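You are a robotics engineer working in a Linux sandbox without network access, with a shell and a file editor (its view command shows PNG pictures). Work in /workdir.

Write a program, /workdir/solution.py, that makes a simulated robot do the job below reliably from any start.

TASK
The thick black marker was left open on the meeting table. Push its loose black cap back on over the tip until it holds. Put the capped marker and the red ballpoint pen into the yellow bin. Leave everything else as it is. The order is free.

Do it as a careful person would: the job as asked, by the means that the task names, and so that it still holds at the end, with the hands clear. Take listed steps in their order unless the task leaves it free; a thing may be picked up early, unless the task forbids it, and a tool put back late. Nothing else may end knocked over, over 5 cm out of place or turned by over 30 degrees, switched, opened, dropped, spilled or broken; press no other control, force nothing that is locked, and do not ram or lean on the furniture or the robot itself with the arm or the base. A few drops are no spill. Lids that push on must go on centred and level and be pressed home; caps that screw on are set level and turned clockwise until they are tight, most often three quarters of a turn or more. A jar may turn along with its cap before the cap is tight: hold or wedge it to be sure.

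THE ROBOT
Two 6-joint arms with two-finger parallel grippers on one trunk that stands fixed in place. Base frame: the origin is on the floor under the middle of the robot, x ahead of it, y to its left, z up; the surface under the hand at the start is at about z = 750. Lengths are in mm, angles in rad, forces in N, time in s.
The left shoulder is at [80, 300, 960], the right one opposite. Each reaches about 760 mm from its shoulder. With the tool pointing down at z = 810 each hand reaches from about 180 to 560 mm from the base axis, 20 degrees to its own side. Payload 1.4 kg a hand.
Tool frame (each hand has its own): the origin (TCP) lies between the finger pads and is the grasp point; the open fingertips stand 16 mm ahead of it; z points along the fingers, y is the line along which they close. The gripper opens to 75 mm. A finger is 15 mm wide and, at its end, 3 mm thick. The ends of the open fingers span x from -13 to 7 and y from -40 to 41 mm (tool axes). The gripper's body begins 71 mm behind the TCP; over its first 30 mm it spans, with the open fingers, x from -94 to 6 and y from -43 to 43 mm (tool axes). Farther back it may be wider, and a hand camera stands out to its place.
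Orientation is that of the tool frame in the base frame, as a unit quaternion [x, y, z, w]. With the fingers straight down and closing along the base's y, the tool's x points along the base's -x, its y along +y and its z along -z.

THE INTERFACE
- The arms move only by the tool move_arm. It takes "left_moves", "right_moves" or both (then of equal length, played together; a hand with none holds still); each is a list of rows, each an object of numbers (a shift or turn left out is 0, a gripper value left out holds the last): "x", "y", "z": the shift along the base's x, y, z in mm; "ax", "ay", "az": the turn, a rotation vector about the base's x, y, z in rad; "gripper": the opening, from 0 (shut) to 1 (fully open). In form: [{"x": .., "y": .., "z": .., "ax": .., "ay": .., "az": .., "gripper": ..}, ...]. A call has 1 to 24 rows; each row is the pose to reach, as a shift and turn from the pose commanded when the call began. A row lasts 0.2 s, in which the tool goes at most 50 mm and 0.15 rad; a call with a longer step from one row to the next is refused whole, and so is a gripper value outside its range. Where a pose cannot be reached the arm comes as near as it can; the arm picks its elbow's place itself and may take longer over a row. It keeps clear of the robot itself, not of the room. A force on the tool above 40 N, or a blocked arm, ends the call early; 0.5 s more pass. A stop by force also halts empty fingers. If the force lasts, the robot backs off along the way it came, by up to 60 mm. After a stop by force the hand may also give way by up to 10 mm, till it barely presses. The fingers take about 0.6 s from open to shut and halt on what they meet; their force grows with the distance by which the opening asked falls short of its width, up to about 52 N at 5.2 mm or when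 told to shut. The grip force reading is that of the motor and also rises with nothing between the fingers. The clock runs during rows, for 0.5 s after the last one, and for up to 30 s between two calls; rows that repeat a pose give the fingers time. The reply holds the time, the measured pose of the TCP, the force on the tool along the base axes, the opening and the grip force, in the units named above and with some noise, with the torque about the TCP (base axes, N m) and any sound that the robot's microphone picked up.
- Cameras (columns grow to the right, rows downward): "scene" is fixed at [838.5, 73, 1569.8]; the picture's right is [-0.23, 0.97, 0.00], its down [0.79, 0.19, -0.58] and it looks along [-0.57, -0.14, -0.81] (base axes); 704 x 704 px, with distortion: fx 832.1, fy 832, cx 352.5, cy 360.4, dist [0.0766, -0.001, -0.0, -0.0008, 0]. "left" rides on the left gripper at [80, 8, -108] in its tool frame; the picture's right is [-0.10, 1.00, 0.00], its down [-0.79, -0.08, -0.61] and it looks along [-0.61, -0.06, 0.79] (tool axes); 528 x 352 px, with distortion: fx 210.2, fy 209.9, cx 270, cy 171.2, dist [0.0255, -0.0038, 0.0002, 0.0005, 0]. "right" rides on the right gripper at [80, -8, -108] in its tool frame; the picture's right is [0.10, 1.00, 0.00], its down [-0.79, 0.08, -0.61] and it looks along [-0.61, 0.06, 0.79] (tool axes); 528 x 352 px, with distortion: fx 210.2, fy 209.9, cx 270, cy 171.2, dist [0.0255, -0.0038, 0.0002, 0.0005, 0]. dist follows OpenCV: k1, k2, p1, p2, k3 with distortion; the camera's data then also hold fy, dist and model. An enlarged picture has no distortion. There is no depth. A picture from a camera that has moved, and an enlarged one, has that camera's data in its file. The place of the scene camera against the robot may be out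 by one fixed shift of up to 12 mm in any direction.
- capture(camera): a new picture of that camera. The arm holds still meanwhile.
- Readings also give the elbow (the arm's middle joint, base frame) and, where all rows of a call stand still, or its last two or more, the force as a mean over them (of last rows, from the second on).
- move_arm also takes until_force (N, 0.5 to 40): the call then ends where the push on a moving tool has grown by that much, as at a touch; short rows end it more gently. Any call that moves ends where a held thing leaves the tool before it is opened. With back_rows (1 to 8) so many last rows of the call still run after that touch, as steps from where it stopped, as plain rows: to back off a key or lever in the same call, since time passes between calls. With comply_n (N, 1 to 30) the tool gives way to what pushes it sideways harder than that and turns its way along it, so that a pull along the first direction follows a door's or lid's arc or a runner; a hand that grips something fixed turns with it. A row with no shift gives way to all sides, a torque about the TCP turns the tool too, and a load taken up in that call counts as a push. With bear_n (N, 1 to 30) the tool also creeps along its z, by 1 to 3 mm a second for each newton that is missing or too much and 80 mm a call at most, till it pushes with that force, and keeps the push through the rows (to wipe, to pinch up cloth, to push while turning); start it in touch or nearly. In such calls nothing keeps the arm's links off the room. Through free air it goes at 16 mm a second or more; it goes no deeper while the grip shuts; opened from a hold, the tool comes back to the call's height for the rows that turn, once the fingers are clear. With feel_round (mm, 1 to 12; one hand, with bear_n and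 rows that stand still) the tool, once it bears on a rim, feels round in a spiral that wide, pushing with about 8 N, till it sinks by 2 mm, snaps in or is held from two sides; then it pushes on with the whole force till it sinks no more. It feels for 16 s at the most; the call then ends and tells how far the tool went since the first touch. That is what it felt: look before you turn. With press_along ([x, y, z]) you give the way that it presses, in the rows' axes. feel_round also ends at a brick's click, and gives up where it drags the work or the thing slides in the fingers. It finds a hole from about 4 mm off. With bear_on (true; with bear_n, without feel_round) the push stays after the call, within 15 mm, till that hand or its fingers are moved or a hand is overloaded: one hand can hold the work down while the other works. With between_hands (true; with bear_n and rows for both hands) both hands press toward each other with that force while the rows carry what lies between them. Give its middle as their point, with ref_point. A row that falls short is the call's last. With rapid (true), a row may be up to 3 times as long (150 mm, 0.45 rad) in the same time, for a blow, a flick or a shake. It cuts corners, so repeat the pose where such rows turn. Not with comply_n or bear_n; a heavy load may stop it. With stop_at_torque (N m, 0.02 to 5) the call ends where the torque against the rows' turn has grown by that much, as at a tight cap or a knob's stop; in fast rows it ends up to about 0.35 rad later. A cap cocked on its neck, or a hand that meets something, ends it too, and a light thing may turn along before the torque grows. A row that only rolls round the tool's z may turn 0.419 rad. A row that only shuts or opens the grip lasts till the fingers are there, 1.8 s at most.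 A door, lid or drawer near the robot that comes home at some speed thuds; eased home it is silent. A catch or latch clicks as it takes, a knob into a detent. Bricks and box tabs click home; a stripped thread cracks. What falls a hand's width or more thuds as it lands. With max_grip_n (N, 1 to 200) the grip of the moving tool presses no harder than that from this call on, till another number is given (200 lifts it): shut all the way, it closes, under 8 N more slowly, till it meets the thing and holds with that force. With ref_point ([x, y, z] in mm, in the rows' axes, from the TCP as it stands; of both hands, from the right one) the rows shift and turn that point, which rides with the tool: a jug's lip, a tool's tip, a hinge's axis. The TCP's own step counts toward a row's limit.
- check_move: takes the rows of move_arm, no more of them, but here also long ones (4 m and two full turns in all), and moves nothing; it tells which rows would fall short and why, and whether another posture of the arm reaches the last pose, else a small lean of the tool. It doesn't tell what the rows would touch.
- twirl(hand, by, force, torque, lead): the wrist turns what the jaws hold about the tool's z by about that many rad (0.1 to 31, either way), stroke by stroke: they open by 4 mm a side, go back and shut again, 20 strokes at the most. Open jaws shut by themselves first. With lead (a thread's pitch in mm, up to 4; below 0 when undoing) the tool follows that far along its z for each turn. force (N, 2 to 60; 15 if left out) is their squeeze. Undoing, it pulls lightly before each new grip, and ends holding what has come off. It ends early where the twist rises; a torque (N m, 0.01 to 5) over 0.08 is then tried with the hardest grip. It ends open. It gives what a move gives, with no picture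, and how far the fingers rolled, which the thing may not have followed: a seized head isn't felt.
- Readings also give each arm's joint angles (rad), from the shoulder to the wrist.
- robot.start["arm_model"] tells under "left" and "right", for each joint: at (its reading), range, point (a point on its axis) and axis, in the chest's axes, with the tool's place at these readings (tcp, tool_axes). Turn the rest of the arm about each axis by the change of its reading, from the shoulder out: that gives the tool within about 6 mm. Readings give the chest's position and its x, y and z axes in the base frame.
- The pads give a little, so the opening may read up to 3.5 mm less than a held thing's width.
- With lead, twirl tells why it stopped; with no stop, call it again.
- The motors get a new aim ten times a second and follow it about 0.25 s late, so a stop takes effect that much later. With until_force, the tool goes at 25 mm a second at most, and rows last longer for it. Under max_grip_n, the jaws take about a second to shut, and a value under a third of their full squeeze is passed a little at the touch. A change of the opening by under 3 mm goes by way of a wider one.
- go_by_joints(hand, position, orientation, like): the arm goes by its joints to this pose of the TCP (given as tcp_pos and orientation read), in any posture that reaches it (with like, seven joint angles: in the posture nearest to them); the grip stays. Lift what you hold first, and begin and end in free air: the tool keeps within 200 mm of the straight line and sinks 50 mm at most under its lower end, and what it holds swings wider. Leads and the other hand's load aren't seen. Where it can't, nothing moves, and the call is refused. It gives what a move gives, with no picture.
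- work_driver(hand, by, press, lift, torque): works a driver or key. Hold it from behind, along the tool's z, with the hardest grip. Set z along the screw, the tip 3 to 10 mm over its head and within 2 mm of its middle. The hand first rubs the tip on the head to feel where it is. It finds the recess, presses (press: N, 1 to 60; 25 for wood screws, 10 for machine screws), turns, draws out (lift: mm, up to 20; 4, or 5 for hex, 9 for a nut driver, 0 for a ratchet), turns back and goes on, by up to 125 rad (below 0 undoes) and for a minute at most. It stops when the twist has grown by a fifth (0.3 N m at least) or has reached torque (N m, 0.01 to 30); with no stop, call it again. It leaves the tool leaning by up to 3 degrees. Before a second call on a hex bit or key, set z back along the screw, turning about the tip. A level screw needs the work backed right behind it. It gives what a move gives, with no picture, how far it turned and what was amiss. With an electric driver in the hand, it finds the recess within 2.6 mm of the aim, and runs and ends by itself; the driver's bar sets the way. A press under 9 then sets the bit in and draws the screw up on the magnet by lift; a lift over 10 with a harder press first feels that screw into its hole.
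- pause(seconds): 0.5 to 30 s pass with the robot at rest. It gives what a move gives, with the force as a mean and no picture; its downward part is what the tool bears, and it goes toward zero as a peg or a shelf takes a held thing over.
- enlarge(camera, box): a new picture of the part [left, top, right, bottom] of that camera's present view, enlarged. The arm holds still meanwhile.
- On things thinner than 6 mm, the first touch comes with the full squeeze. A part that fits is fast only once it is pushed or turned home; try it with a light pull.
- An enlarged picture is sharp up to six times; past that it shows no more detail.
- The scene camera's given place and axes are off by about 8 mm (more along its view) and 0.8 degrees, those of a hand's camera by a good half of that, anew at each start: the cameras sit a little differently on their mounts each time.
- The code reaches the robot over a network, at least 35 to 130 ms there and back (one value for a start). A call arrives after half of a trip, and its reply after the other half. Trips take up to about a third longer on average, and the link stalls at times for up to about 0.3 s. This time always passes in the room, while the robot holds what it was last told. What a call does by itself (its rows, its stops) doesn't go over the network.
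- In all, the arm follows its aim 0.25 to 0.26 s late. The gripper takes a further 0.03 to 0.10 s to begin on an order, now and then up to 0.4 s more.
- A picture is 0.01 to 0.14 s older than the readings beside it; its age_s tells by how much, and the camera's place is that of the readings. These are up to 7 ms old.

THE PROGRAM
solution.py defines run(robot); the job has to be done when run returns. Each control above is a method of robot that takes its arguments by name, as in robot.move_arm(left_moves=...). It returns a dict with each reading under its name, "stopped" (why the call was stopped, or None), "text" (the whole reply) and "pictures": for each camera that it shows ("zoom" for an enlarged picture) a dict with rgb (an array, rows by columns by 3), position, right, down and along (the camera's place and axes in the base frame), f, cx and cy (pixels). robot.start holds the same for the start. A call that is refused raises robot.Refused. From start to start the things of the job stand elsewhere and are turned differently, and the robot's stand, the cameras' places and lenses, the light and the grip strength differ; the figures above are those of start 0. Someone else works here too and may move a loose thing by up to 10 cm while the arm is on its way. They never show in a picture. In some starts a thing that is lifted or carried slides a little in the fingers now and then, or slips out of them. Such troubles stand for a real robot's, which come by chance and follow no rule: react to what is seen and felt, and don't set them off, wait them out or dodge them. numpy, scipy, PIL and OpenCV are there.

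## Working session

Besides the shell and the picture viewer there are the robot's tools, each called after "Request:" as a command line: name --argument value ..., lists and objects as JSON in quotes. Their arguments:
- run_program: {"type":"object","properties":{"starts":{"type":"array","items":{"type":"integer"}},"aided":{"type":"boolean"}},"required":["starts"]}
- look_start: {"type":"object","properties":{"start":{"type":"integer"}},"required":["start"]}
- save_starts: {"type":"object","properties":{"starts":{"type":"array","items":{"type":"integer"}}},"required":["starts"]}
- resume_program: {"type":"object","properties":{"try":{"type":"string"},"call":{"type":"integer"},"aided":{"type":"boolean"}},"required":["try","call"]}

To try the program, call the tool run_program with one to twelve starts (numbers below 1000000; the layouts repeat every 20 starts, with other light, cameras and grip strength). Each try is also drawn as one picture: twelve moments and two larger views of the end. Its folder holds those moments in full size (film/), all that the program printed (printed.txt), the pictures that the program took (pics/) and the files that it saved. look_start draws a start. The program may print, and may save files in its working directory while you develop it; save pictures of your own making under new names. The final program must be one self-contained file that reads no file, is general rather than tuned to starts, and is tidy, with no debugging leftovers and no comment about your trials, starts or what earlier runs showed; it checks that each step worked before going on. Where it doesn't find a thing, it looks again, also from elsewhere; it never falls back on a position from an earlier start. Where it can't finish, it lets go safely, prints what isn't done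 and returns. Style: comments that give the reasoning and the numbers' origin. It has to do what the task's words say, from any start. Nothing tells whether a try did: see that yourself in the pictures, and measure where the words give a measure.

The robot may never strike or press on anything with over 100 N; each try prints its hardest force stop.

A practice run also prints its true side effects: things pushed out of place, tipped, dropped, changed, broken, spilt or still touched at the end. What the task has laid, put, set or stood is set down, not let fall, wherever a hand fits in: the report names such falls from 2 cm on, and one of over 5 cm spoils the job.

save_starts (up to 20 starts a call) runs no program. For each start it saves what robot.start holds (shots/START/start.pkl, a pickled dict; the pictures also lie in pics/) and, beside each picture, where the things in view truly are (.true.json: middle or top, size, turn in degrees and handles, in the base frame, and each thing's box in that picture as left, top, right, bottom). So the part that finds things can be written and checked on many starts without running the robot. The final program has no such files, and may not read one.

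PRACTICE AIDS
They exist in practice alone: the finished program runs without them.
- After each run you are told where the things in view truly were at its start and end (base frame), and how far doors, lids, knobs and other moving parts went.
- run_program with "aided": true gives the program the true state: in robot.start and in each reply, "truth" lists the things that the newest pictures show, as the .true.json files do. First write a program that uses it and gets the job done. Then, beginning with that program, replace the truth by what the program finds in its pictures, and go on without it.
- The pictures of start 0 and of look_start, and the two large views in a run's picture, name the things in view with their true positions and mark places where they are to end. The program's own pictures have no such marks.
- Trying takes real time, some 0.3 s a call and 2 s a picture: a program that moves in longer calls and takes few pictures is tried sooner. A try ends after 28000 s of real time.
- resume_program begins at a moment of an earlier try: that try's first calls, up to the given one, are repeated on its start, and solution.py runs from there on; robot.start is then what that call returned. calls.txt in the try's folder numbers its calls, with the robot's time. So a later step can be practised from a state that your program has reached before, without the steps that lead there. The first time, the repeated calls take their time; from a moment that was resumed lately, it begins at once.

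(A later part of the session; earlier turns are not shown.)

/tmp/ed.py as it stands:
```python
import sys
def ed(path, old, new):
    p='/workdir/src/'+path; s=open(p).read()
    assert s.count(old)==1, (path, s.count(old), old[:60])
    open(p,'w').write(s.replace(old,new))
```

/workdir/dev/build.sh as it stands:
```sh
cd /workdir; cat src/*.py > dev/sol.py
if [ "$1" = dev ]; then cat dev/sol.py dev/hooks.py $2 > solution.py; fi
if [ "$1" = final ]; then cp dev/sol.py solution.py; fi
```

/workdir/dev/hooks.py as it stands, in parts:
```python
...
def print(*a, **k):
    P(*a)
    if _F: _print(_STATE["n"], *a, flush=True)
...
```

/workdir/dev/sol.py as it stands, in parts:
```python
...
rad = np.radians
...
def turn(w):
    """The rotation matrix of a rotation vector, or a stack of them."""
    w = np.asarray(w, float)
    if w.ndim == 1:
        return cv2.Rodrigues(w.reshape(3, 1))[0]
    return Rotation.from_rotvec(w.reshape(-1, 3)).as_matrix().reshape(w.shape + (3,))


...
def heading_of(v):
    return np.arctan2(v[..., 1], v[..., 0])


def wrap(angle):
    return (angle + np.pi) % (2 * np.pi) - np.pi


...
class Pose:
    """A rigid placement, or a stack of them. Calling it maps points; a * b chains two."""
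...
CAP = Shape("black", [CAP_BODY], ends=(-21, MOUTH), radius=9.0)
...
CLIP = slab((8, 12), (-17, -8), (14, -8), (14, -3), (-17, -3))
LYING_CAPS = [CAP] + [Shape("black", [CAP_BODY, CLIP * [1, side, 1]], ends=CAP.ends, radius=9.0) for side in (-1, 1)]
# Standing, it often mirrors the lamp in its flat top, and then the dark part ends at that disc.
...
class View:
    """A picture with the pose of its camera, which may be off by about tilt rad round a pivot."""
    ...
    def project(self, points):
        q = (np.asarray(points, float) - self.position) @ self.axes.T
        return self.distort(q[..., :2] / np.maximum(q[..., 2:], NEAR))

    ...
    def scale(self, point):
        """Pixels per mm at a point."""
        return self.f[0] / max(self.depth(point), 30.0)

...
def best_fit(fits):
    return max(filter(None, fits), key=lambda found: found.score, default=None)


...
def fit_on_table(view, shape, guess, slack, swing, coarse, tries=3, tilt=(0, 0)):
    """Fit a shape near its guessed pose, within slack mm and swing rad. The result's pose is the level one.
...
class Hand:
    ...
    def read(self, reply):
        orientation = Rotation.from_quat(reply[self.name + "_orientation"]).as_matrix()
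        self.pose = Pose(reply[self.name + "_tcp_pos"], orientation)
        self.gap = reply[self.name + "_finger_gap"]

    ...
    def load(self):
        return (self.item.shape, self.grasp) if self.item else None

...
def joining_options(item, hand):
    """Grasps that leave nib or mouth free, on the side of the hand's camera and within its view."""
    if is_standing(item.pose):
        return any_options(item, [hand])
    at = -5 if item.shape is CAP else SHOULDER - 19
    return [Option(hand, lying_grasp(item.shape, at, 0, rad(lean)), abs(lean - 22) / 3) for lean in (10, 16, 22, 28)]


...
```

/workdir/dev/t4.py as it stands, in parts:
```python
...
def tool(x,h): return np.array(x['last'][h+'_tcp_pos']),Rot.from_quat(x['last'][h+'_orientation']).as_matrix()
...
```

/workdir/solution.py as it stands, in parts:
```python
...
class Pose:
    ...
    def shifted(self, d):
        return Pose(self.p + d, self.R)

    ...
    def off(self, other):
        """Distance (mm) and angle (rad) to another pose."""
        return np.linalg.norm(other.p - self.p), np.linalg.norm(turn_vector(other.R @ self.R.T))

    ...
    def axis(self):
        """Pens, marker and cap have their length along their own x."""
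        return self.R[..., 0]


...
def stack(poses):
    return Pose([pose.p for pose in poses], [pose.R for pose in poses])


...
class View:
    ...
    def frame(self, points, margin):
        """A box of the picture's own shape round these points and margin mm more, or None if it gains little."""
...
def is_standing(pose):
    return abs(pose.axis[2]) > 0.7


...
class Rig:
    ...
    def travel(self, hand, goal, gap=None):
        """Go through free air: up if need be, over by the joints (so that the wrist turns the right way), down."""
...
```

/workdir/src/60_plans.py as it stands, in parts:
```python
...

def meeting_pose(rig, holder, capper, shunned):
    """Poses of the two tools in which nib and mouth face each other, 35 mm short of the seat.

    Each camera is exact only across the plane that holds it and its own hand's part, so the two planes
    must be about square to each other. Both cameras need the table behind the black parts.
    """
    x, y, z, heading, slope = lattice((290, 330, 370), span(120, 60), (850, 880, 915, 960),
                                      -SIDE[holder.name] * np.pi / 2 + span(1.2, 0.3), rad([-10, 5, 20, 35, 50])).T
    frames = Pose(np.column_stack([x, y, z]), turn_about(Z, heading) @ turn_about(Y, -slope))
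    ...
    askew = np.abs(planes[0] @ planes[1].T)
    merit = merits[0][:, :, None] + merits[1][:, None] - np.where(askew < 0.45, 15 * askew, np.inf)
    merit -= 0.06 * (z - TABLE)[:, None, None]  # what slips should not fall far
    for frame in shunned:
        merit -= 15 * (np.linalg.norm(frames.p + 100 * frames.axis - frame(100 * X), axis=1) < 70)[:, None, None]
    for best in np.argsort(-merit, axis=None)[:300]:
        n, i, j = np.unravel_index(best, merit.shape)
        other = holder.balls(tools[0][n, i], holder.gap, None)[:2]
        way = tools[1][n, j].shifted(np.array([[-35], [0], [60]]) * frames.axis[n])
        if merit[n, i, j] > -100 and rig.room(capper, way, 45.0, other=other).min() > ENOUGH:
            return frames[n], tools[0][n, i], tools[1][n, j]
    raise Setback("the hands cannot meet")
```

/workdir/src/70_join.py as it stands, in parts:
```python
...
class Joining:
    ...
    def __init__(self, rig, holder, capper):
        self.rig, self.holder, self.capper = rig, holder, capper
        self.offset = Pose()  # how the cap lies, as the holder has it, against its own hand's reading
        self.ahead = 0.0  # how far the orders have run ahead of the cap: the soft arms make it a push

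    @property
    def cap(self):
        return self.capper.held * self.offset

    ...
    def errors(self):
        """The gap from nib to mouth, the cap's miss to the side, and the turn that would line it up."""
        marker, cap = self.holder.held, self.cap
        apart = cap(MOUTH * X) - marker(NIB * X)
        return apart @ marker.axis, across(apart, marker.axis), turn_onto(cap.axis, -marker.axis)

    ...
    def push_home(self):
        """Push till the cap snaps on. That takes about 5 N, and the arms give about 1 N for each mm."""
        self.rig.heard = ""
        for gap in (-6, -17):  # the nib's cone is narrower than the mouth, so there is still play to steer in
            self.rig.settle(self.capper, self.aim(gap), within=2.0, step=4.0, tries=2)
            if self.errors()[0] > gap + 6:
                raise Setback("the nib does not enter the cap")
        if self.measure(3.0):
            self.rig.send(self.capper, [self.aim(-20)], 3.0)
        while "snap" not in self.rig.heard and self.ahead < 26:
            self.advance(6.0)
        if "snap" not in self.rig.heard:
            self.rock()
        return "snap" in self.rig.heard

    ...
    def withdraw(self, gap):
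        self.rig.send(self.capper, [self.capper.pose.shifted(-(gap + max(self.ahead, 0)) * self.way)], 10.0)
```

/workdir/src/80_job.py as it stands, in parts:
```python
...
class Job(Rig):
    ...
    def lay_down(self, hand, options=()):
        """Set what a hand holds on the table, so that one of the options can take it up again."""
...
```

```bash
cd /workdir && cat src/80_job.py; cat dev/hooks.py
```

```text
# ---------------------------------------------------------------- the job

SURE = 0.8  # score of a thing's outline from close by; what only looks like it stays under this
PATIENCE = 10  # setbacks after which a step is given up
# Places to look at when the scene camera does not show a thing; each look covers about 250 mm.
SEARCH = [np.array([x, y, TABLE]) for x, y in ((350, 0), (350, 200), (350, -200), (260, 100), (260, -100),
                                               (520, 220), (520, -260), (320, 400), (320, -400), (560, 0))]


def ends_of(shape, pose):
    return pose(np.outer(shape.ends, X))


class Job(Rig):
    def __init__(self, robot):
        super().__init__(robot)
        self.pen, self.marker, self.cap = Item("pen", PEN), Item("marker", MARKER), Item("cap", CAP)
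        self.bin_is_known = False
        self.bin_in_scene = None
        self.clutter = None
        self.put_in = []  # what has been seen lying in the bin
        self.outlooks, self.meetings = [], []  # where cameras have looked from and hands have met

    def holder_of(self, item):
        return next((hand for hand in self.hands if hand.item is item), None)

    def go(self, hand, goal, gap=None):
        self.park(self.other(hand))
        self.travel(hand, goal, gap)

    def overlook(self, place, distance=110.0, slant=0.0):
        """Bring a hand's camera over a place. Gives that hand, or None if neither can get there."""
        choice = outlook(self, place, distance, slant, self.outlooks[-4:])
        if choice is None:
            return None
        hand, pose = choice
        self.outlooks.append((pose * hand.mount).p)
        self.go(hand, pose, None if hand.item else OPEN)
        return hand

    # ---- the bin

    def find_bin(self):
        """The scene camera places the bin to about 40 mm only; a hand's camera then looks from close by."""
        for hand in self.hands:
            self.park(hand)
        scene = self.look_at_table()
        rough = spot_bin(scene)
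        from_scene = rough is not None and rough.score > 0.6
        if not from_scene:
            self.bin = None
            for place in SEARCH:
                rough = spot_bin(self.look_at_table(self.overlook(place + 150 * X, 260)))
                if rough and rough.score > 0.6 and rough.seen > 0.5:
                    break
            else:
                raise Setback("the bin is not to be seen")
        self.bin = rough.pose
        hand = self.overlook(self.bin.p + 60 * Z, 190)
        if not (hand and self.measure_bin(hand, 45)):
            raise Setback("the bin is not where it seemed to be")
        self.bin_is_known, self.bin_in_scene = True, None
        if from_scene:  # so that the scene camera's hints agree with the hands from now on
            self.scene = self.scene.shifted(self.bin.p - rough.pose.p)
            scene.position = scene.pivot = self.scene.p
            self.bin_in_scene = rough.seeming.shifted(self.bin.p - rough.pose.p)
        if self.clutter is None:
            self.clutter = spot_clutter(scene)

    def measure_bin(self, hand, slack):
        """Where the bin lies as this hand has it. The bin stands level, so a lean that shows is the hand's."""
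        view = self.look_at_table(hand)
        found = None
        for tilt in ((0, 0), turn_vector(hand.tilt)[:2]):
            rough = fit_on_table(view, BIN, self.bin, slack, 0.1, slack / 5, tilt=tilt)
            found = best_fit([found, rough and fit_on_table(view, BIN, rough.pose, 9, 0.04, 3.0, tilt=rough.tilt)])
        if not found or found.score < 0.6 or found.seen < 0.2:
            return False
        self.bin, hand.tilt = found.pose, turn((*found.tilt, 0))
        return True

    def check_bin(self):
        """Someone may have moved the bin since it was measured."""
        if self.bin_in_scene is None:
            return
        found = fit_on_table(self.look_at_table(), BIN, self.bin_in_scene, 12, 0.04, 4.0)
        if found and found.seen > 0.25 and (found.score < 0.5 or found.seeming.off(self.bin_in_scene)[0] > 12):
            self.bin_is_known = False
            raise Setback("the bin has been moved")

    # ---- finding things

    def table_view(self, hand, item, place, at=None, margin=0.0):
        """A picture in which to look for the item near place: without the bin and the other things."""
        view = self.look_at_table(hand, at, margin)
        if place is not None and in_bin(place, self.bin):
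            view.ground += BIN_FLOOR
            camera = self.bin.inverse()(view.position)
            view.hide([self.bin(wall) for outward, wall in BIN_WALLS if camera @ outward > (wall @ outward).min()], 2)
        else:
            view.hide([self.bin(part) for part in BIN.parts], 3)
        if item is self.cap and self.marker.pose and not self.holder_of(self.marker):
            view.hide([self.marker.pose(part) for part in MARKER.parts + MARKER.blank], 6)
        return view

    def likely_places(self, item):
        """Where a thing was last, where the scene camera sees its like, and then all over."""
        last = [item.pose.p * [1, 1, 0] + TABLE * Z] if item.pose else []
        yield from last
        for hand in self.hands:
            self.park(hand)
        self.check_bin()
        yield from [found.pose.p for found in spot(self.table_view(None, item, None), item.shape)[:3]
                    if found.score > 0.65]
        yield from sorted(SEARCH + [self.bin.p], key=lambda place: sum(np.linalg.norm(place - p) for p in last))

    def find(self, item):
        for hand in self.hands:  # a hand that has just let go of it is well placed
            if item.pose and not hand.item and np.linalg.norm(hand.pose.p - item.pose.p) < 190 \
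                    and hand.pose.off(hand.home)[0] > 20 and self.confirm(hand, item, item.pose):
                return
        # From straight above, the standing cap shows only its shiny top; from 45 degrees it looks like a lying one.
        slant = rad(27) if item is self.cap else 0.0
        visited = []
        for place in self.likely_places(item):
            for _ in range(2):  # a second look follows up what the first shows farther off
                if place is None or sum(np.linalg.norm(place - before) < 40 for before in visited) > 1:
                    break
                visited.append(place)
                hand, lead = self.overlook(place, slant=slant), None
                for found in spot(self.table_view(hand, item, place), item.shape)[:3] if hand else ():
                    if np.linalg.norm(found.pose.p - place) < 75:
                        if found.score > 0.6 and self.confirm(hand, item, found.pose):
                            return
                    elif lead is None and found.score > SURE - 0.05:
                        lead = found.pose.p
                place = lead
        item.pose = None
        raise Setback(f"the {item.name} is not to be found")

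    def confirm(self, hand, item, guess):
        """An enlarged picture tells whether it is the thing, which way round it lies, and whether the cap is still on."""
        view = self.table_view(hand, item, guess.p, ends_of(item.shape, guess), 30)
        guesses = [(found.pose, found.tilt) for found in spot(view, item.shape, (guess.p, 40))[:3]] + [(guess, (0, 0))]
        end_for_end = Pose(sum(item.shape.ends) * X, turn(np.pi * Z))
        guesses += [(pose * end_for_end, tilt) for pose, tilt in guesses if not is_standing(pose)]
        fits = [fit_on_table(view, item.shape, pose, *((18, 0) if is_standing(pose) else (3, 0.04)), 1.5, 1, tilt)
                for pose, tilt in guesses]
        fits = [found for found in fits if found and found.seen > 0.55 and right_colour(view, item.shape, found)]
        # In doubt the cap stands: fingers that take it so pass over a lying one, but would crush down on a standing one.
        best = max(fits, key=lambda found: found.score + 0.05 * is_standing(found.pose), default=None)
        if best and item.shape is CAPPED:
            bare = fit_on_table(view, MARKER, best.pose, 6, 0.04, 1.5, tilt=best.tilt)
            if bare.seen > 0.9 and bare.score > max(best.score + 0.1, 0.92):  # the cone must truly show
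                item.shape, item.pose = MARKER, bare.pose
                raise Setback("the cap has come off")
        # In the bin, walls and neighbours spoil the outline, and nothing lies there that could be mistaken.
        if best is None or best.score < SURE - 0.2 * in_bin(best.pose.p, self.bin) - 0.08 * (item is self.cap):
            return False
        item.pose = best.pose
        return True

    def track(self, hand, item, slack, last=None):
        """Look again at a thing that the hand is coming down on."""
        view = self.table_view(hand, item, item.pose.p, ends_of(item.shape, item.pose), slack + 14)
        swing = 0 if is_standing(item.pose) else slack / 150
        found = fit_on_table(view, item.shape, item.pose, slack, swing, 1.0 + slack / 12,
                             tilt=last.tilt if last else (0, 0))
        # Seen end-on, shiny plastic scores as little as 0.55; bare table scores the more, the wider the search.
        if found is None or found.score < 0.4 + slack / 135 or found.seen < 0.25:
            raise Setback(f"the {item.name} is no longer where it was")
        item.pose = found.pose
        return found

    # ---- taking up and setting down

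    def pick(self, item, option):
        hand, standing, inside = option.hand, is_standing(item.pose), in_bin(item.pose.p, self.bin)

        def goal(share=0.0):
            tool = item.pose * option.grasp.inverse()
            return tool.shifted(share * way_out(tool, inside))

        self.go(hand, goal(1.0), 2 * item.shape.radius + SPREAD)
        self.check_bin()
        seen = self.track(hand, item, 35)  # the two hands' readings of one place differ by up to 30 mm
        if option_room(self, item, option, item.pose, inside)[0] < ENOUGH - 4:
            raise Setback(f"the hand has no room at the {item.name}")
        # A last look from just over the thing: 24 mm is the height of the marker, or of the cap's held half.
        self.settle(hand, goal((34 if standing else 24) / way_out(hand.pose, inside)[2]), within=3.0)
        seen = self.track(hand, item, 10, seen)
        if standing:
            self.settle(hand, goal(), within=2.0, step=8.0)
            seen = self.track(hand, item, 6, seen)
            self.settle(hand, goal(), within=2.0, step=8.0)
        else:
            self.touch_down(hand, goal())
        grasp = hand.pose.inverse() * seen.seeming
        self.shut(hand)
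        # The pads give, so the opening reads up to 3.5 mm less than the width; a clip adds 4 mm.
        if not -3.5 < hand.gap - 2 * item.shape.radius < 5:
            raise Setback(f"the fingers did not close on the {item.name}")
        # Closing centres the thing between the pads.
        pad = PAD - across(PAD - grasp.p, grasp.axis)
        hand.item = item
        hand.grasp = grasp.turned(turn_onto(grasp.axis, unit(grasp.axis * [1, 0, 1])), pad).shifted(-pad[1] * Y)
        self.clutter = self.clutter[cdist(self.clutter, item.pose(thing_balls(item.shape)[:, :3])).min(1) > 35]
        self.send(hand, [hand.pose.shifted(way_out(hand.pose, inside))], 12.0)
        self.check_grasp(hand)

    def let_go(self, hand, out):
        """Open a little and leave by the shift out; straight up at first, or the fingertips drag the light bin."""
        item, hand.item = hand.item, None
        pose = hand.held
        heading = heading_of(pose.R[:, 1] if is_standing(pose) else pose.axis)
        ground = TABLE + BIN_FLOOR * in_bin(pose.p, self.bin)
        item.pose = resting(item.shape, *pose.p[:2], heading, is_standing(pose), ground)
        self.grip(hand, hand.gap + LET_GO)
        self.send(hand, [hand.pose.shifted(d) for d in (4 * Z, 9 * Z, 14 * Z, 4 * Z + 0.25 * out, out)], 22.0)

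    def lay_down(self, hand, options=()):
        """Set what a hand holds on the table, so that one of the options can take it up again."""
        lying = [each.pose(thing_balls(each.shape)[:, :3]) for each in (self.pen, self.marker, self.cap)
                 if each.pose and not self.holder_of(each)]
        pose = place_on_table(self, hand, np.vstack([self.clutter] + lying), options)
        goal = pose * hand.grasp.inverse()
        self.go(hand, goal.shifted(way_out(goal, False)))
        self.check_bin()
        self.check_grasp(hand)
        self.touch_down(hand, pose * hand.grasp.inverse())
        self.let_go(hand, way_out(goal, False))

    def fetch(self, item, wanted):
        """Take up a thing just found in one of the wanted grasps; if none suits how it lies, lay it otherwise."""
        option = best_option(self, item, wanted)
        free = [hand for hand in self.hands if not hand.item]
        taken = option or best_option(self, item, any_options(item, free)) or best_option(
            self, item, any_options(item, self.hands))
        if taken is None:
            raise Setback(f"no hand can get at the {item.name}")
        if taken.hand.item:
            self.lay_down(taken.hand)
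        item.failed.append(taken)  # till it has worked
        self.pick(item, taken)
        item.failed.pop()
        if option is None:
            self.lay_down(taken.hand, wanted)

    # ---- the steps of the job; each is called till its aim is reached

    def put_away(self, item):
        if not self.holder_of(item):
            self.find(item)
            if in_bin(item.pose.p, self.bin):
                self.put_in.append(item)
            else:
                self.fetch(item, binning_options(self, item, self.put_in))
            return
        hand = self.holder_of(item)
        pose, room = place_in_bin(self, hand, item, hand.grasp, self.put_in)
        if room < max(ENOUGH + 2 - 3 * item.regrasps, 2):
            options = binning_options(self, item, self.put_in)
            if max((each.limit for each in options), default=0) > room + 3 or room < 2:
                item.regrasps += 1
                return self.lay_down(hand, options)
        goal, inside = pose * hand.grasp.inverse(), self.bin.inverse() * pose
        self.go(hand, goal.turned(hand.tilt, goal.p).shifted(way_out(goal, True)))
        self.check_bin()
        self.check_grasp(hand)
        if not self.measure_bin(hand, 30):
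            self.bin_is_known = False
            raise Setback("the bin is no longer where it was")
        goal = self.bin * inside * hand.grasp.inverse()
        if work_room(self, hand, goal, hand.gap + LET_GO, hand.load, True)[0] < min(room - 2, ENOUGH):
            return  # bin, hand or grasp are not as planned for
        out, goal = way_out(goal, True), goal.turned(hand.tilt, goal.p)
        self.settle(hand, goal.shifted(out), within=4.0)
        self.send(hand, [goal.shifted(0.5 * out)], 20.0)
        self.touch_down(hand, goal)
        self.let_go(hand, out)

    def put_cap_on(self):
        holder, capper = self.holder_of(self.marker), self.holder_of(self.cap)
        if not holder:
            self.find(self.marker)
            hand = self.other(capper) if capper else self.hands[int(self.marker.pose.p[1] < 0)]
            return self.fetch(self.marker, joining_options(self.marker, hand))
        if not capper:
            self.find(self.cap)
            return self.fetch(self.cap, joining_options(self.cap, self.other(holder)))
        if len(self.meetings) >= 3 * (1 + self.cap.regrasps):  # perhaps the cap sits badly in the fingers
            self.cap.regrasps += 1
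            return self.lay_down(capper, joining_options(self.cap, capper))
        frame, hold, bring = meeting_pose(self, holder, capper, self.meetings)
        self.meetings.append(frame)
        self.go(holder, hold)
        self.settle(holder, hold, within=4.0)
        joining = Joining(self, holder, capper)
        self.travel(capper, bring.shifted(60 * frame.axis))
        self.check_grasp(holder)
        try:
            joining.line_up()
            if not (joining.push_home() and joining.holds()):
                raise Setback("the cap has not snapped on")
        except Setback:
            joining.withdraw(40 - joining.errors()[0])
            raise
        capper.item = self.cap.pose = None
        self.marker.shape = CAPPED
        self.grip(capper, 45.0)
        joining.withdraw(50)
        self.park(capper)
        self.check_grasp(holder)

    def recover(self):
        """Bring hands that were at work back into free air."""
        for hand in self.hands:
            if not hand.item and hand.gap < 25:
                self.grip(hand, 30.0)
            inside = self.bin is not None and in_bin(hand.pose.p, self.bin)
            height = TABLE + (150 if inside or not self.bin_is_known else 70) - hand.pose.p[2]
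            if height > 20:
                out = way_out(hand.pose, inside)
                self.send(hand, [hand.pose.shifted(out * height / out[2])], 20.0)

    def open_steps(self):
        steps = {}
        if self.pen not in self.put_in:
            steps["the pen is not in the bin"] = lambda: self.put_away(self.pen)
        if self.marker.shape is MARKER:
            steps["the cap is not on the marker"] = self.put_cap_on
        elif self.marker not in self.put_in:
            steps["the marker is not in the bin"] = lambda: self.put_away(self.marker)
        return steps

    def attempt(self, action):
        try:
            action()
        except (Setback, self.robot.Refused) as setback:
            print(f"Setback: {setback}.")
            return False
        return True

    def work(self):
        tries, fine = collections.Counter(), True
        while True:
            name, step = next(((name, step) for name, step in self.open_steps().items() if tries[name] < PATIENCE),
                              (None, None))
            if name is None:
                break
            fine = ((fine or self.attempt(self.recover)) and (self.bin_is_known or self.attempt(self.find_bin))
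                    and self.attempt(step))
            tries[name] += 0.4 if fine else 1  # so that a step which goes round in circles ends too
        self.attempt(self.recover)
        for hand in self.hands:
            for _ in range(3):
                if hand.item:
                    self.attempt(lambda: self.lay_down(hand))
            self.attempt(lambda: self.park(hand))
        for name in self.open_steps():
            print(f"Not done: {name}.")


def run(robot):
    Job(robot).work()


# ================= dev hooks =================
import pickle as _pickle, time as _time, traceback as _tb, functools as _ft
_MAX = 400; _LOG = []; _STATE = dict(t=0.0, n=0, truth={}, pic=0)
def _pack(r):
    r = dict(r)
    if r.get("pictures"):
        r["pictures"] = {k: {**v, "rgb": None} for k, v in r["pictures"].items()}
    return r
class _Rec:
    def __init__(s, robot):
        s.r = robot; s.start = robot.start; s.Refused = getattr(robot, "Refused", Exception); _LOG.append(("start", {}, _pack(robot.start))); s.see(robot.start)
    def see(s, o):
        if o.get("truth"): _STATE["truth"] = {**_STATE["truth"], **{t["name"]: t for t in o["truth"] if t["centre"][1] < 560}}
        _STATE["t"] = o.get("time", _STATE["t"])
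    def __getattr__(s, name):
        def call(**kw):
            if _STATE["n"] >= _MAX: raise KeyboardInterrupt("call budget")
            o = getattr(s.r, name)(**kw); _LOG.append((name, kw, _pack(o))); _STATE["n"] += 1; s.see(o)
            extra = [l[:150] for l in o["text"].splitlines() if l.startswith("heard") or "out of reach" in l]
            if o.get("stopped") or extra: P("   !!", name, o.get("stopped"), extra)
            return o
        return call
_print = print; _F = None if "_REPLAY" in globals() else open("log.txt", "w")
def P(*a): _print("%3d %6.1f" % (_STATE["n"], _STATE["t"]), *a, flush=True, file=_F)
def print(*a, **k):
    P(*a)
    if _F: _print(_STATE["n"], *a, flush=True)
def _d(T):
    if T is None: return "None"
    return "%s hd%d el%d" % (_v(T.p), np.degrees(heading_of(T.axis)), np.degrees(np.arcsin(np.clip(T.axis[2], -1, 1))))
def _v(p): return "[" + " ".join("%.1f" % x for x in p) + "]"
def _tool(T): return "%s hd%d lean%d" % (_v(T.p), np.degrees(heading_of(T.axis)), np.degrees(np.arccos(np.clip(-T.R[2, 2], -1, 1))))
def _arg(a):
    if isinstance(a, (Hand, Item)): return a.name
    if isinstance(a, Option): return "%s grasp %s lim %.0f" % (a.hand.name, _d(a.grasp), min(a.limit, 99))
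    if isinstance(a, Pose): return _tool(a)
    if isinstance(a, np.ndarray): return str(a.round())
    if isinstance(a, (int, float)): return "%.1f" % a
    return "."
_TN = dict(pen="ballpoint pen", marker="permanent marker", cap="marker cap")
def _tr(name):
    t = _STATE["truth"].get(_TN.get(name, name))
    return "" if t is None else "TRUE %s yaw %s tilt %s" % (t["centre"], t.get("yaw"), t.get("tilt"))
def _wrap(cls, name, after=None, before=True):
    f = getattr(cls, name)
    @_ft.wraps(f)
    def g(s, *a, **k):
        if before: P(name, *[_arg(x) for x in a])
        r = f(s, *a, **k)
        if after: P("  ->", name, after(s, r, *a))
        return r
    setattr(cls, name, g)
for _n in ("find", "pick", "lay_down", "put_away", "put_cap_on", "overlook", "recover"): _wrap(Job, _n)
_wrap(Job, "find_bin", lambda s, r: _d(s.bin) + " " + _tr("parts bin"))
_wrap(Job, "confirm", lambda s, r, h, it, g: "%s %s %s" % (r, _d(it.pose), _tr(it.name)), False)
_wrap(Job, "track", lambda s, r, h, it, sl, *a: "%.2f %s %s" % (r.score, _d(it.pose), _tr(it.name)), False)
_wrap(Job, "measure_bin", lambda s, r, h, sl: "%s %s tilt %s %s" % (r, _d(s.bin), np.degrees(turn_vector(h.tilt)).round(1), _tr("parts bin")), False)
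_wrap(Job, "let_go", lambda s, r, h, i: _tool(h.pose))
_wrap(Rig, "travel", lambda s, r, h, g, *a: "%s %s off %.1f" % (h.name, _tool(h.pose), h.pose.off(g)[0]), False)
_wrap(Rig, "touch_down", lambda s, r, h, g: "%s vs goal %s F %s" % (_tool(h.pose), (h.pose.p - g.p).round(1), _LOG[-1][2][h.name + "_contact_force"]), False)
_wrap(Rig, "grip", lambda s, r, h, g: "%s %.1f" % (h.name, h.gap), False)
_wrap(Rig, "shut", lambda s, r, h: "%s %.1f" % (h.name, h.gap), False)
_wrap(Rig, "check_grasp", lambda s, r, h: "%s %s grasp %s held %s %s" % (h.name, r, _d(h.grasp), _d(h.held), _tr(h.item.name)), False)
def _je(s, r, *a):
    g, aside, R = s.errors()
    return "%s gap %.1f miss %.1f angle %.1f ahead %.1f offset %s %s" % (r, g, np.linalg.norm(aside), np.degrees(np.linalg.norm(turn_vector(R))), s.ahead, s.offset.p.round(1), np.degrees(turn_vector(s.offset.R)).round(1))
for _n in ("sight", "measure", "advance", "rock", "holds"): _wrap(Joining, _n, _je, False)
def _fw(name):
    f = globals()[name]
    def g(view, shape, *a, **k):
        _STATE["depth"] = _STATE.get("depth", 0) + 1
        try: r = f(view, shape, *a, **k)
        finally: _STATE["depth"] -= 1
        if _STATE["depth"] == 0:
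            for x in (r[:3] if isinstance(r, list) else [r]):
                P("       ", name, shape.colour, shape.ends, None if x is None else "%.2f/%.2f %s v %s" % (x.score, x.seen, _d(x.pose), np.r_[x.values[:3], np.degrees(x.values[3:])].round(1)))
            if "_SHOW" in globals(): _SHOW(name, view, shape, r, a)
        return r
    globals()[name] = g
for _n in ("fit_on_table", "fit_in_air", "spot"): _fw(_n)
_pib = place_in_bin
def place_in_bin(rig, hand, item, grasp, others, rounds=14):
    r = _pib(rig, hand, item, grasp, others, rounds)
    if rounds > 6: P("   place_in_bin", hand.name, _d(rig.bin.inverse() * r[0]), "room %.1f" % r[1])
    return r
_run = run
def run(robot):
    t0 = _time.time(); c0 = _time.process_time()
    try: globals().get("_experiment", _run)(_Rec(robot))
    except KeyboardInterrupt: print('BUDGET')
    except BaseException: _tb.print_exc(file=__import__("sys").stdout)
    finally:
        P("END real %.0f cpu %.0f" % (_time.time() - t0, _time.process_time() - c0))
        if "_REPLAY" not in globals(): _pickle.dump(_LOG, open("rec.pkl", "wb"))
```

```bash
cd /workdir && cat dev/e7.py; cat dev/t44.py; cat dev/e6.py; ls; ls runs 2>/dev/null | tail -20
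```

```text
def _experiment(robot):
    job = Job(robot)
    rnd = np.random.default_rng(int(abs(robot.start["pictures"]["scene"]["position"][0]) * 10) + _SEED)
    todo = ["cap"] + [str(rnd.choice(["cap", "marker", "both"]))]
    print("FAULTS", todo)
    job.put_in.append(job.pen); job.pen.pose = resting(PEN, 2000, 0, 0.0)
    sight = Joining.sight
    def sight2(s):
        sight(s)
        if todo:
            k = todo.pop(0)
            hands = [h for h in job.hands if k in (h.item.name, "both")]
            print("INJECT drop", k, hands[0].pose.p.round())
            for hand in hands: robot.move_arm(**{hand.name + "_moves": [{"gripper": 0.45}] * 3}); robot.move_arm(**{hand.name + "_moves": [{"gripper": 0.0}] * 4})
            job.move(hand, [{"gripper": 0.0}] * 1)
    Joining.sight = sight2
    job.work()
_MAX = 520; _SEED = 0
"""lying cap: both directions, old and new model"""
import sys,glob,os,io,contextlib; sys.path.insert(0,'/workdir/dev')
from rp import *
import dv
N={'__name__':'n'}; exec(open('/workdir/dev/sol.py').read(),N)
runs=sorted(sum([glob.glob(f'/workdir/runs/{p}*') for p in sys.argv[2:]],[]))[int(sys.argv[1])::2]
cases=[]
for d in runs:
    rec=Rec(os.path.basename(d)); g={'__name__':'sol','_REPLAY':True}
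    exec(compile(open(d+'/solution.py').read(),'sol','exec'),g)
    Job=g['Job']; tv=Job.table_view; last={}
    def table_view(s,*a,**k):
        last['v']=tv(s,*a,**k); return last['v']
    Job.table_view=table_view
    for nm in ('confirm','track'):
        def w(s,hand,item,*a,old=getattr(Job,nm),nm=nm):
            r=None
            try:
                r=old(s,hand,item,*a); return r
            finally:
                if item is s.cap and item.pose and not g['is_standing'](item.pose) and (r or nm=='track'):
                    v=last['v']; t=g['_STATE']['truth']['marker cap']
                    cases.append(dict(tag='%s %d %s'%(d[-2:],g['_STATE']['n'],nm),view=dict(v.__dict__,layers={}),p=item.pose.p,R=item.pose.R,truth=t))
        setattr(Job,nm,w)
    with contextlib.redirect_stdout(io.StringIO()): g['run'](Fake(rec,270))
pickle.dump(cases,open('/tmp/lying%s.pkl'%sys.argv[1],'wb')); print(len(cases),cases[0]['truth'])
def _experiment(robot):
    job = Job(robot)
    rnd = np.random.default_rng(int(abs(robot.start["pictures"]["scene"]["position"][0]) * 10) + _SEED)
    kinds = ["pen", "marker", "cap", "capped"]
    kind = lambda item: "capped" if item.shape is CAPPED else item.name
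    moved = set(rnd.choice(kinds, 2, replace=False)); drops = {k: int(rnd.integers(0, 2)) for k in ["cap", rnd.choice(["pen", "marker", "capped"])]}
    print("FAULTS moved", moved, "drops", drops)
    find, check = job.find, job.check_grasp
    def find2(item):
        find(item)
        if kind(item) in moved and not in_bin(item.pose.p, job.bin):
            moved.discard(kind(item))
            for _ in range(50):
                d = level(np.array(rnd.uniform(0, 6.28))) * rnd.uniform(40, 100)
                if bin_distance(item.pose.p + d, job.bin, False) > 70 and (item.pose.p + d)[0] > 270: break
            item.pose = item.pose.turned(turn(rnd.uniform(-.4, .4) * Z), item.pose.p).shifted(d)
            print("INJECT move", item.name, d.round())
    def check2(hand):
        k = kind(hand.item)
        if k in drops:
            drops[k] -= 1
            if drops[k] < 0:
                del drops[k]; print("INJECT drop", k, hand.pose.p.round())
                robot.move_arm(**{hand.name + "_moves": [{"gripper": 0.45}] * 3})
                job.move(hand, [{"gripper": 0.0}] * 3)
        return check(hand)
    job.find, job.check_grasp = find2, check2
    job.work()
_MAX = 520; _SEED = 0
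dev
log.txt
pics
runs
shots
solution.py
src
start0
018_start83
019_start38
019_start50
019_start75
020_start38
020_start41
020_start43
020_start46
020_start49
020_start52
020_start55
020_start57
021_start40
021_start42
021_start44
021_start47
021_start48
021_start51
021_start53
021_start59
```

```bash
cd /workdir && cat > dev/t45.py <<'EOF'
import sys,pickle,numpy as np,cv2
N={'__name__':'n'}; exec(open('/workdir/dev/sol.py').read(),N); globals().update({k:v for k,v in N.items() if not k.startswith('__')})
cases=pickle.load(open('/tmp/lying%s.pkl'%sys.argv[1],'rb'))
tiles=[]
for c in cases:
    v=View.__new__(View); v.__dict__.update(c['view']); v.layers={}
    pose=Pose(c['p'],c['R']); t=c['truth']
    flip=pose*Pose(R=turn(np.pi*Z))
    out=[]
    for looks in ([CAP],LYING_CAPS):
        N['LYING_CAPS']=looks
        fs=[fit_on_table(v,CAP,p,3,0.1,1.5,1) for p in (pose,flip)]
        out.append(fs)
    hd=np.degrees(heading_of(pose.axis))
    print(c['tag'],'hd %.0f'%hd,'true yaw',t.get('yaw'),'d %.0f'%np.degrees(wrap(rad(t['yaw']-90-hd))),t['centre'],'|',' | '.join(' '.join('%.2f'%f.score if f else '-' for f in fs) for fs in out))
    f=best_fit(out[1])
    if f is None: continue
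    uv=v.project(f.seeming.p); s=int(36*v.scale(f.seeming.p))
    M=np.array([[100/s,0,100-uv[0]*100/s],[0,100/s,100-uv[1]*100/s]])
    im=cv2.warpAffine(np.clip((v.rgb/255)**0.6*255,0,255).astype(np.uint8),M,(200,200))
    m=(v.project(f.seeming(27*X))-uv)*100/s+100
    cv2.circle(im,tuple(int(x) for x in m),3,(255,0,0),-1)
    cv2.putText(im,c['tag'],(2,12),0,0.4,(0,0,255))
    tiles.append(im)
while len(tiles)%8: tiles.append(0*tiles[0])
cv2.imwrite('/workdir/pics/l%s.png'%sys.argv[1],np.vstack([np.hstack(tiles[i:i+8]) for i in range(0,len(tiles),8)])[...,::-1])
EOF
bash dev/build.sh; python dev/t45.py 0 > /tmp/o0 & python dev/t45.py 1 > /tmp/o1; wait; cat /tmp/o0 /tmp/o1
```

```text
40 81 confirm hd 3 true yaw 94.0 d 1 [349.0, 79.0, 758.0] | 0.78 0.77 | 0.85 0.82
40 84 track hd 3 true yaw 94.0 d 1 [349.0, 79.0, 758.0] | 0.84 0.89 | 0.90 0.89
40 86 track hd 2 true yaw 94.0 d 2 [349.0, 79.0, 758.0] | 0.83 0.85 | 0.90 0.86
40 100 confirm hd 158 true yaw 70.0 d -178 [350.0, 71.0, 758.0] | 0.84 0.83 | 0.85 0.90
40 103 track hd 158 true yaw 70.0 d -178 [350.0, 71.0, 758.0] | 0.73 0.73 | 0.81 0.83
40 104 confirm hd 159 true yaw 70.0 d -179 [350.0, 71.0, 758.0] | 0.75 0.77 | 0.85 0.83
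40 107 track hd 159 true yaw 70.0 d -179 [350.0, 71.0, 758.0] | 0.74 0.74 | 0.82 0.84
40 108 confirm hd -20 true yaw 70.0 d 0 [350.0, 71.0, 758.0] | 0.77 0.75 | 0.85 0.86
40 113 track hd -20 true yaw 70.0 d 0 [350.0, 71.0, 758.0] | 0.76 0.75 | 0.89 0.81
40 115 track hd -20 true yaw 70.0 d 0 [350.0, 71.0, 758.0] | 0.77 0.75 | 0.89 0.83
40 149 confirm hd 138 true yaw -131.0 d 1 [294.0, 113.0, 758.0] | 0.89 0.87 | 0.89 0.87
40 152 track hd 139 true yaw -131.0 d 0 [294.0, 113.0, 758.0] | 0.71 0.71 | 0.71 0.71
40 154 track hd 135 true yaw -131.0 d 4 [294.0, 113.0, 758.0] | 0.76 0.73 | 0.76 0.73
44 87 confirm hd 83 true yaw 171.0 d -2 [371.0, 150.0, 758.0] | 0.95 0.94 | 0.95 0.94
44 91 track hd 81 true yaw 171.0 d -0 [371.0, 150.0, 758.0] | 0.91 0.91 | 0.91 0.91
44 95 track hd 81 true yaw 171.0 d -0 [371.0, 150.0, 758.0] | 0.84 0.84 | 0.84 0.84
44 110 confirm hd -41 true yaw -131.0 d -180 [326.0, 104.0, 758.0] | 0.96 0.92 | 0.96 0.92
44 113 track hd -40 true yaw -131.0 d 179 [326.0, 104.0, 758.0] | 0.90 0.92 | 0.90 0.92
44 115 track hd -40 true yaw -131.0 d 179 [326.0, 104.0, 758.0] | 0.90 0.91 | 0.90 0.91
44 147 confirm hd 141 true yaw 50.0 d 179 [326.0, 74.0, 758.0] | 0.77 0.76 | 0.86 0.86
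44 150 track hd 141 true yaw 50.0 d 179 [326.0, 74.0, 758.0] | 0.74 0.76 | 0.82 0.83
44 153 track hd 141 true yaw 50.0 d 179 [326.0, 74.0, 758.0] | 0.73 0.73 | 0.86 0.87
48 83 confirm hd 69 true yaw 159.0 d 0 [552.0, 53.0, 758.0] | 0.50 0.53 | 0.50 0.53
48 86 confirm hd 69 true yaw 159.0 d 0 [552.0, 53.0, 758.0] | 0.90 0.90 | 0.90 0.90
48 87 confirm hd 69 true yaw 159.0 d 0 [552.0, 53.0, 758.0] | 0.90 0.90 | 0.90 0.90
48 88 confirm hd 69 true yaw 159.0 d 0 [552.0, 53.0, 758.0] | 0.90 0.90 | 0.90 0.90
48 89 confirm hd -111 true yaw 159.0 d -180 [552.0, 53.0, 758.0] | 0.90 0.90 | 0.90 0.90
48 90 confirm hd -111 true yaw 159.0 d -180 [552.0, 53.0, 758.0] | 0.90 0.90 | 0.90 0.90
48 91 confirm hd 69 true yaw 159.0 d 0 [552.0, 53.0, 758.0] | 0.90 0.90 | 0.90 0.90
48 92 confirm hd -111 true yaw 159.0 d -180 [552.0, 53.0, 758.0] | 0.90 0.90 | 0.90 0.90
53 80 confirm hd -140 true yaw -48.0 d 2 [334.0, -226.0, 758.0] | 0.88 0.85 | 0.90 0.85
53 83 track hd -142 true yaw -48.0 d 4 [334.0, -226.0, 758.0] | 0.81 0.79 | 0.89 0.81
53 85 track hd -145 true yaw -48.0 d 7 [334.0, -226.0, 758.0] | 0.82 0.82 | 0.92 0.85
53 153 confirm hd -168 true yaw -74.0 d 4 [619.0, 60.0, 759.0] | 0.80 0.80 | 0.82 0.80
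53 191 confirm hd -167 true yaw -74.0 d 3 [619.0, 60.0, 759.0] | 0.80 0.80 | 0.80 0.80
53 234 confirm hd -167 true yaw -74.0 d 3 [619.0, 60.0, 759.0] | 0.80 0.80 | 0.80 0.80
53 237 confirm hd -167 true yaw -74.0 d 3 [619.0, 60.0, 759.0] | 0.80 0.80 | 0.80 0.80
53 250 confirm hd -167 true yaw -74.0 d 3 [619.0, 60.0, 759.0] | 0.83 0.83 | 0.83 0.83
53 251 confirm hd -167 true yaw -74.0 d 3 [619.0, 60.0, 759.0] | 0.83 0.83 | 0.83 0.83
42 84 confirm hd 45 true yaw 136.0 d 1 [341.0, -181.0, 758.0] | 0.78 0.75 | 0.87 0.84
47 86 confirm hd -19 true yaw -108.0 d -179 [268.0, -38.0, 758.0] | 0.78 0.79 | 0.80 0.81
47 88 track hd -22 true yaw -108.0 d -176 [268.0, -38.0, 758.0] | 0.69 0.71 | 0.78 0.80
47 90 track hd -21 true yaw -108.0 d -177 [268.0, -38.0, 758.0] | 0.76 0.75 | 0.82 0.83
47 103 confirm hd 97 true yaw -172.0 d 1 [292.0, -161.0, 758.0] | 0.87 0.81 | 0.87 0.81
47 105 track hd 97 true yaw -172.0 d 1 [292.0, -161.0, 758.0] | 0.77 0.76 | 0.77 0.76
47 107 track hd 98 true yaw -172.0 d -0 [292.0, -161.0, 758.0] | 0.68 0.68 | 0.71 0.68
47 190 confirm hd -16 true yaw 74.0 d 0 [278.0, 117.0, 758.0] | 0.84 0.83 | 0.85 0.83
47 192 track hd -16 true yaw 74.0 d 0 [278.0, 117.0, 758.0] | 0.81 0.80 | 0.88 0.80
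47 196 track hd -16 true yaw 74.0 d 0 [278.0, 117.0, 758.0] | 0.88 0.86 | 0.88 0.86
47 245 confirm hd -105 true yaw -16.0 d -1 [300.0, -128.0, 758.0] | 0.80 0.77 | 0.81 0.79
47 247 track hd -108 true yaw -16.0 d 2 [300.0, -128.0, 758.0] | 0.84 0.81 | 0.84 0.81
47 249 track hd -108 true yaw -16.0 d 2 [300.0, -128.0, 758.0] | 0.76 0.75 | 0.82 0.79
51 148 confirm hd 163 true yaw -107.0 d 0 [189.0, 69.0, 758.0] | 0.87 0.85 | 0.87 0.85
51 192 confirm hd -18 true yaw -107.0 d -179 [189.0, 69.0, 758.0] | 0.80 0.80 | 0.83 0.83
59 101 confirm hd -96 true yaw -2.0 d 4 [211.0, -136.0, 758.0] | 0.85 0.85 | 0.88 0.86
59 102 confirm hd -96 true yaw -2.0 d 4 [211.0, -136.0, 758.0] | 0.86 0.85 | 0.88 0.85
59 103 confirm hd -96 true yaw -2.0 d 4 [211.0, -136.0, 758.0] | 0.86 0.85 | 0.88 0.85
59 104 confirm hd -96 true yaw -2.0 d 4 [211.0, -136.0, 758.0] | 0.85 0.84 | 0.87 0.85
59 105 confirm hd -96 true yaw -2.0 d 4 [211.0, -136.0, 758.0] | 0.85 0.84 | 0.88 0.85
59 106 confirm hd -96 true yaw -2.0 d 4 [211.0, -136.0, 758.0] | 0.86 0.86 | 0.88 0.86
59 107 confirm hd -96 true yaw -2.0 d 4 [211.0, -136.0, 758.0] | 0.85 0.84 | 0.88 0.85
```

View /workdir/pics/l0.png

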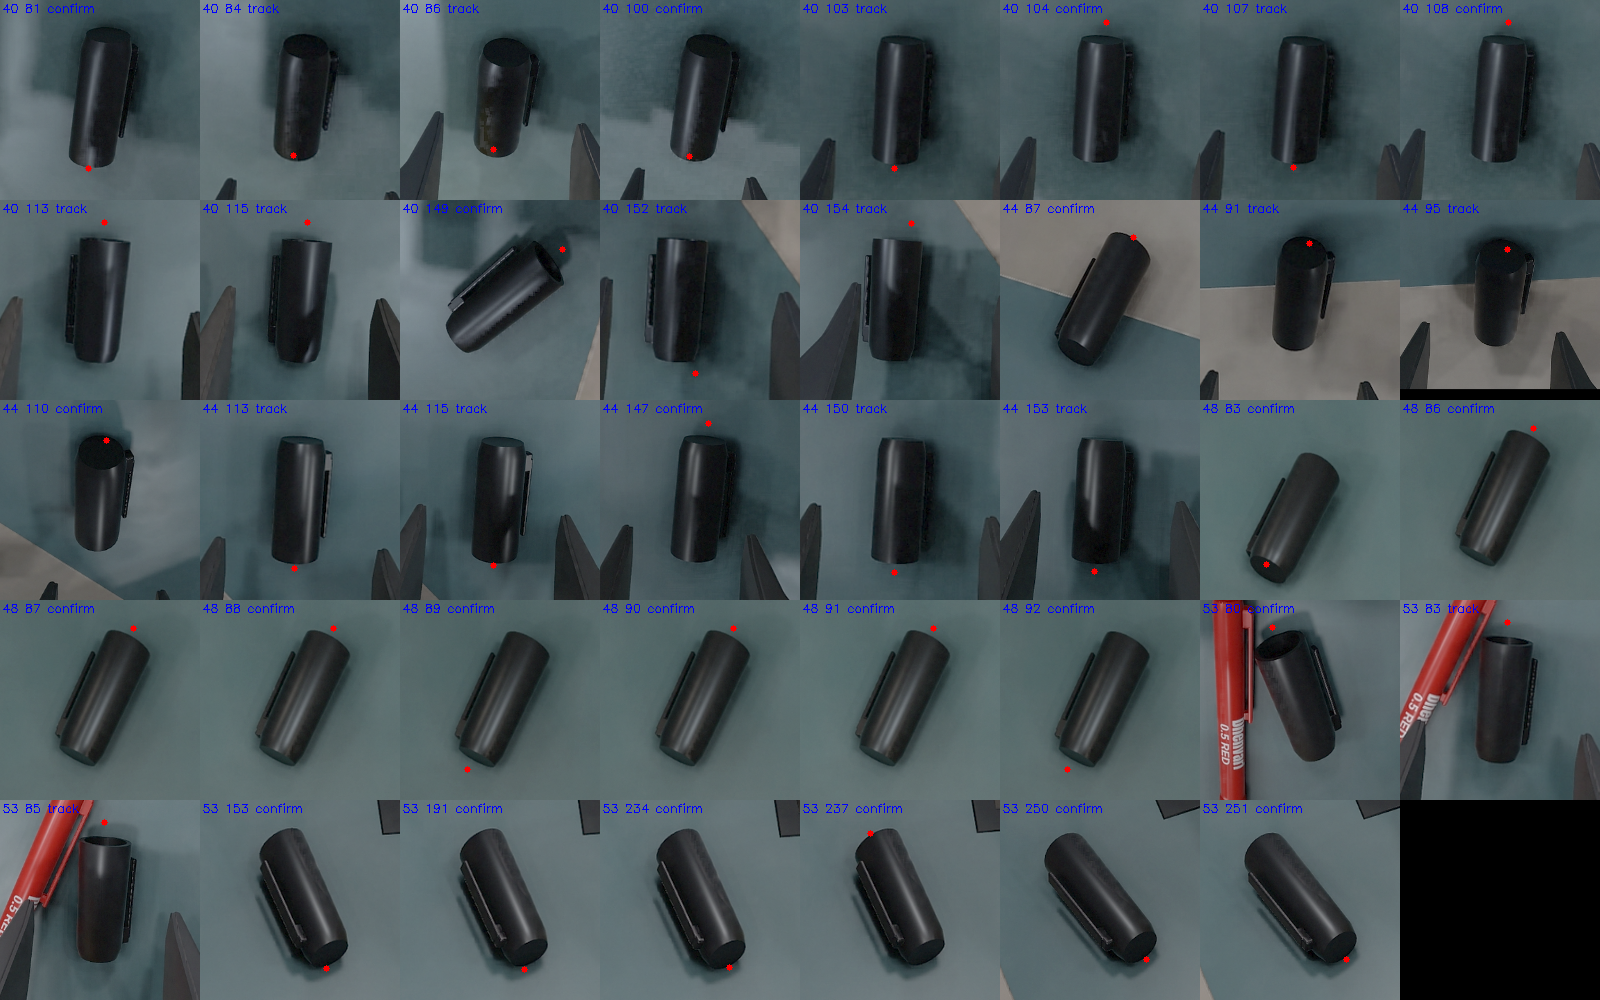

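```bash
cd /workdir && cat > /tmp/e.py <<'EOF'
import sys; sys.path.insert(0,'/tmp')
from ed import ed
ed('60_plans.py','''        way = tools[1][n, j].shifted(np.array([[-35], [0], [60]]) * frames.axis[n])
''','''        bring = tools[1][n, j]
        way = stack([bring.shifted(-35 * frames.axis[n]), bring, stand_off(bring)])
''')
ed('60_plans.py','''            return frames[n], tools[0][n, i], tools[1][n, j]
''','''            return frames[n], tools[0][n, i], bring
''')
ed('60_plans.py','''def meeting_pose(''','''def stand_off(tool):
    """A hand drawn back along its fingers keeps in view what lay between them."""
    return tool.shifted(-70 * tool.R[:, 2])


def meeting_pose(''')
ed('80_job.py','''self.travel(capper, bring.shifted(60 * frame.axis))''','''self.travel(capper, stand_off(bring))''')
ed('70_join.py','''        self.ahead = 0.0  # how far the orders have run ahead of the cap: the soft arms make it a push
''','''        self.ahead = 0.0  # how far the orders have run ahead of the cap: the soft arms make it a push
        self.blocked = False  # whether the nib has met something at the cap's end
''')
ed('70_join.py','''            if self.errors()[0] > gap + 6:
                raise''','''            self.blocked = self.errors()[0] > gap + 6
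            if self.blocked:
                raise''')
ed('80_job.py','''            joining.withdraw(40 - joining.errors()[0])
            raise
''','''            joining.withdraw(40 - joining.errors()[0])
            if joining.blocked and not is_standing(self.cap.pose):  # a lying cap's two ends look much alike
                capper.grasp = end_for_end(CAP, capper.grasp)
            raise
''')
ed('80_job.py','''        if len(self.meetings) >= 3 * (1 + self.cap.regrasps):  # perhaps the cap sits badly in the fingers
''','''        # A cap that points away from the hand's camera, or that has failed thrice, is taken up anew.
        if capper.grasp.axis[0] < -0.7 or len(self.meetings) >= 3 * (1 + self.cap.regrasps):
''')
ed('80_job.py','''        end_for_end = Pose(sum(item.shape.ends) * X, turn(np.pi * Z))
        guesses += [(pose * end_for_end, tilt) for pose, tilt in guesses if not is_standing(pose)]
''','''        guesses += [(end_for_end(item.shape, pose), tilt) for pose, tilt in guesses if not is_standing(pose)]
''')
ed('80_job.py','''        # In doubt the cap stands: fingers that take it so pass over a lying one, but would crush down on a standing one.
        best = max(fits, key=lambda found: found.score + 0.05 * is_standing(found.pose), default=None)
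''','''
        def merit(found):
            # In doubt the cap stands, for fingers that take it so pass over a lying one and do no harm.
            # If it lies, it points the way that it did before.
            if is_standing(found.pose):
                return found.score + 0.05
            as_before = item is self.cap and item.pose and item.pose.off(found.pose)[0] < 40
            return found.score - 0.07 * bool(as_before and found.pose.axis @ item.pose.axis < 0)

        best = max(fits, key=merit, default=None)
''')
ed('80_job.py','''class Job(Rig):''','''def end_for_end(shape, pose):
    return pose * Pose(sum(shape.ends) * X, turn(np.pi * Z))


class Job(Rig):''')
ed('80_job.py','''        except (Setback, self.robot.Refused) as setback:
''','''        # A fit on a poor picture can fail in its numbers; the hands must not be left holding things then.
        except (Setback, self.robot.Refused, ValueError, IndexError, cv2.error) as setback:
''')
ed('80_job.py','PATIENCE = 10 ','PATIENCE = 15 ')
ed('80_job.py','''(520, 220), (520, -260), (320, 400), (320, -400), (560, 0))]''','''(520, 220), (520, -260), (320, 400), (320, -400), (560, 0),
                                               (500, 430), (500, -430))]''')
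EOF
python /tmp/e.py && python -c "import numpy as np; print(issubclass(np.linalg.LinAlgError, ValueError), np.__version__)" && bash dev/build.sh final && python -c "import ast;ast.parse(open('/workdir/solution.py').read())" && wc -l solution.py
```

```text
True 2.3.5
1813 solution.py
```

```bash
cd /workdir && cat > /tmp/e.py <<'EOF'
import sys; sys.path.insert(0,'/tmp')
from ed import ed
ed('80_job.py','''        # A cap that points away from the hand's camera, or that has failed thrice, is taken up anew.
        if capper.grasp.axis[0] < -0.7 or len(self.meetings) >= 3 * (1 + self.cap.regrasps):
''','''        for hand in (holder, capper):
            if hand.grasp.axis[0] < -0.7:  # nib or mouth points away from the hand's camera
                return self.lay_down(hand, joining_options(hand.item, hand))
        if len(self.meetings) >= 3 * (1 + self.cap.regrasps):  # perhaps the cap sits badly in the fingers
''')
EOF
python /tmp/e.py && bash dev/build.sh dev dev/e7.py
```

```text
(no output)
```

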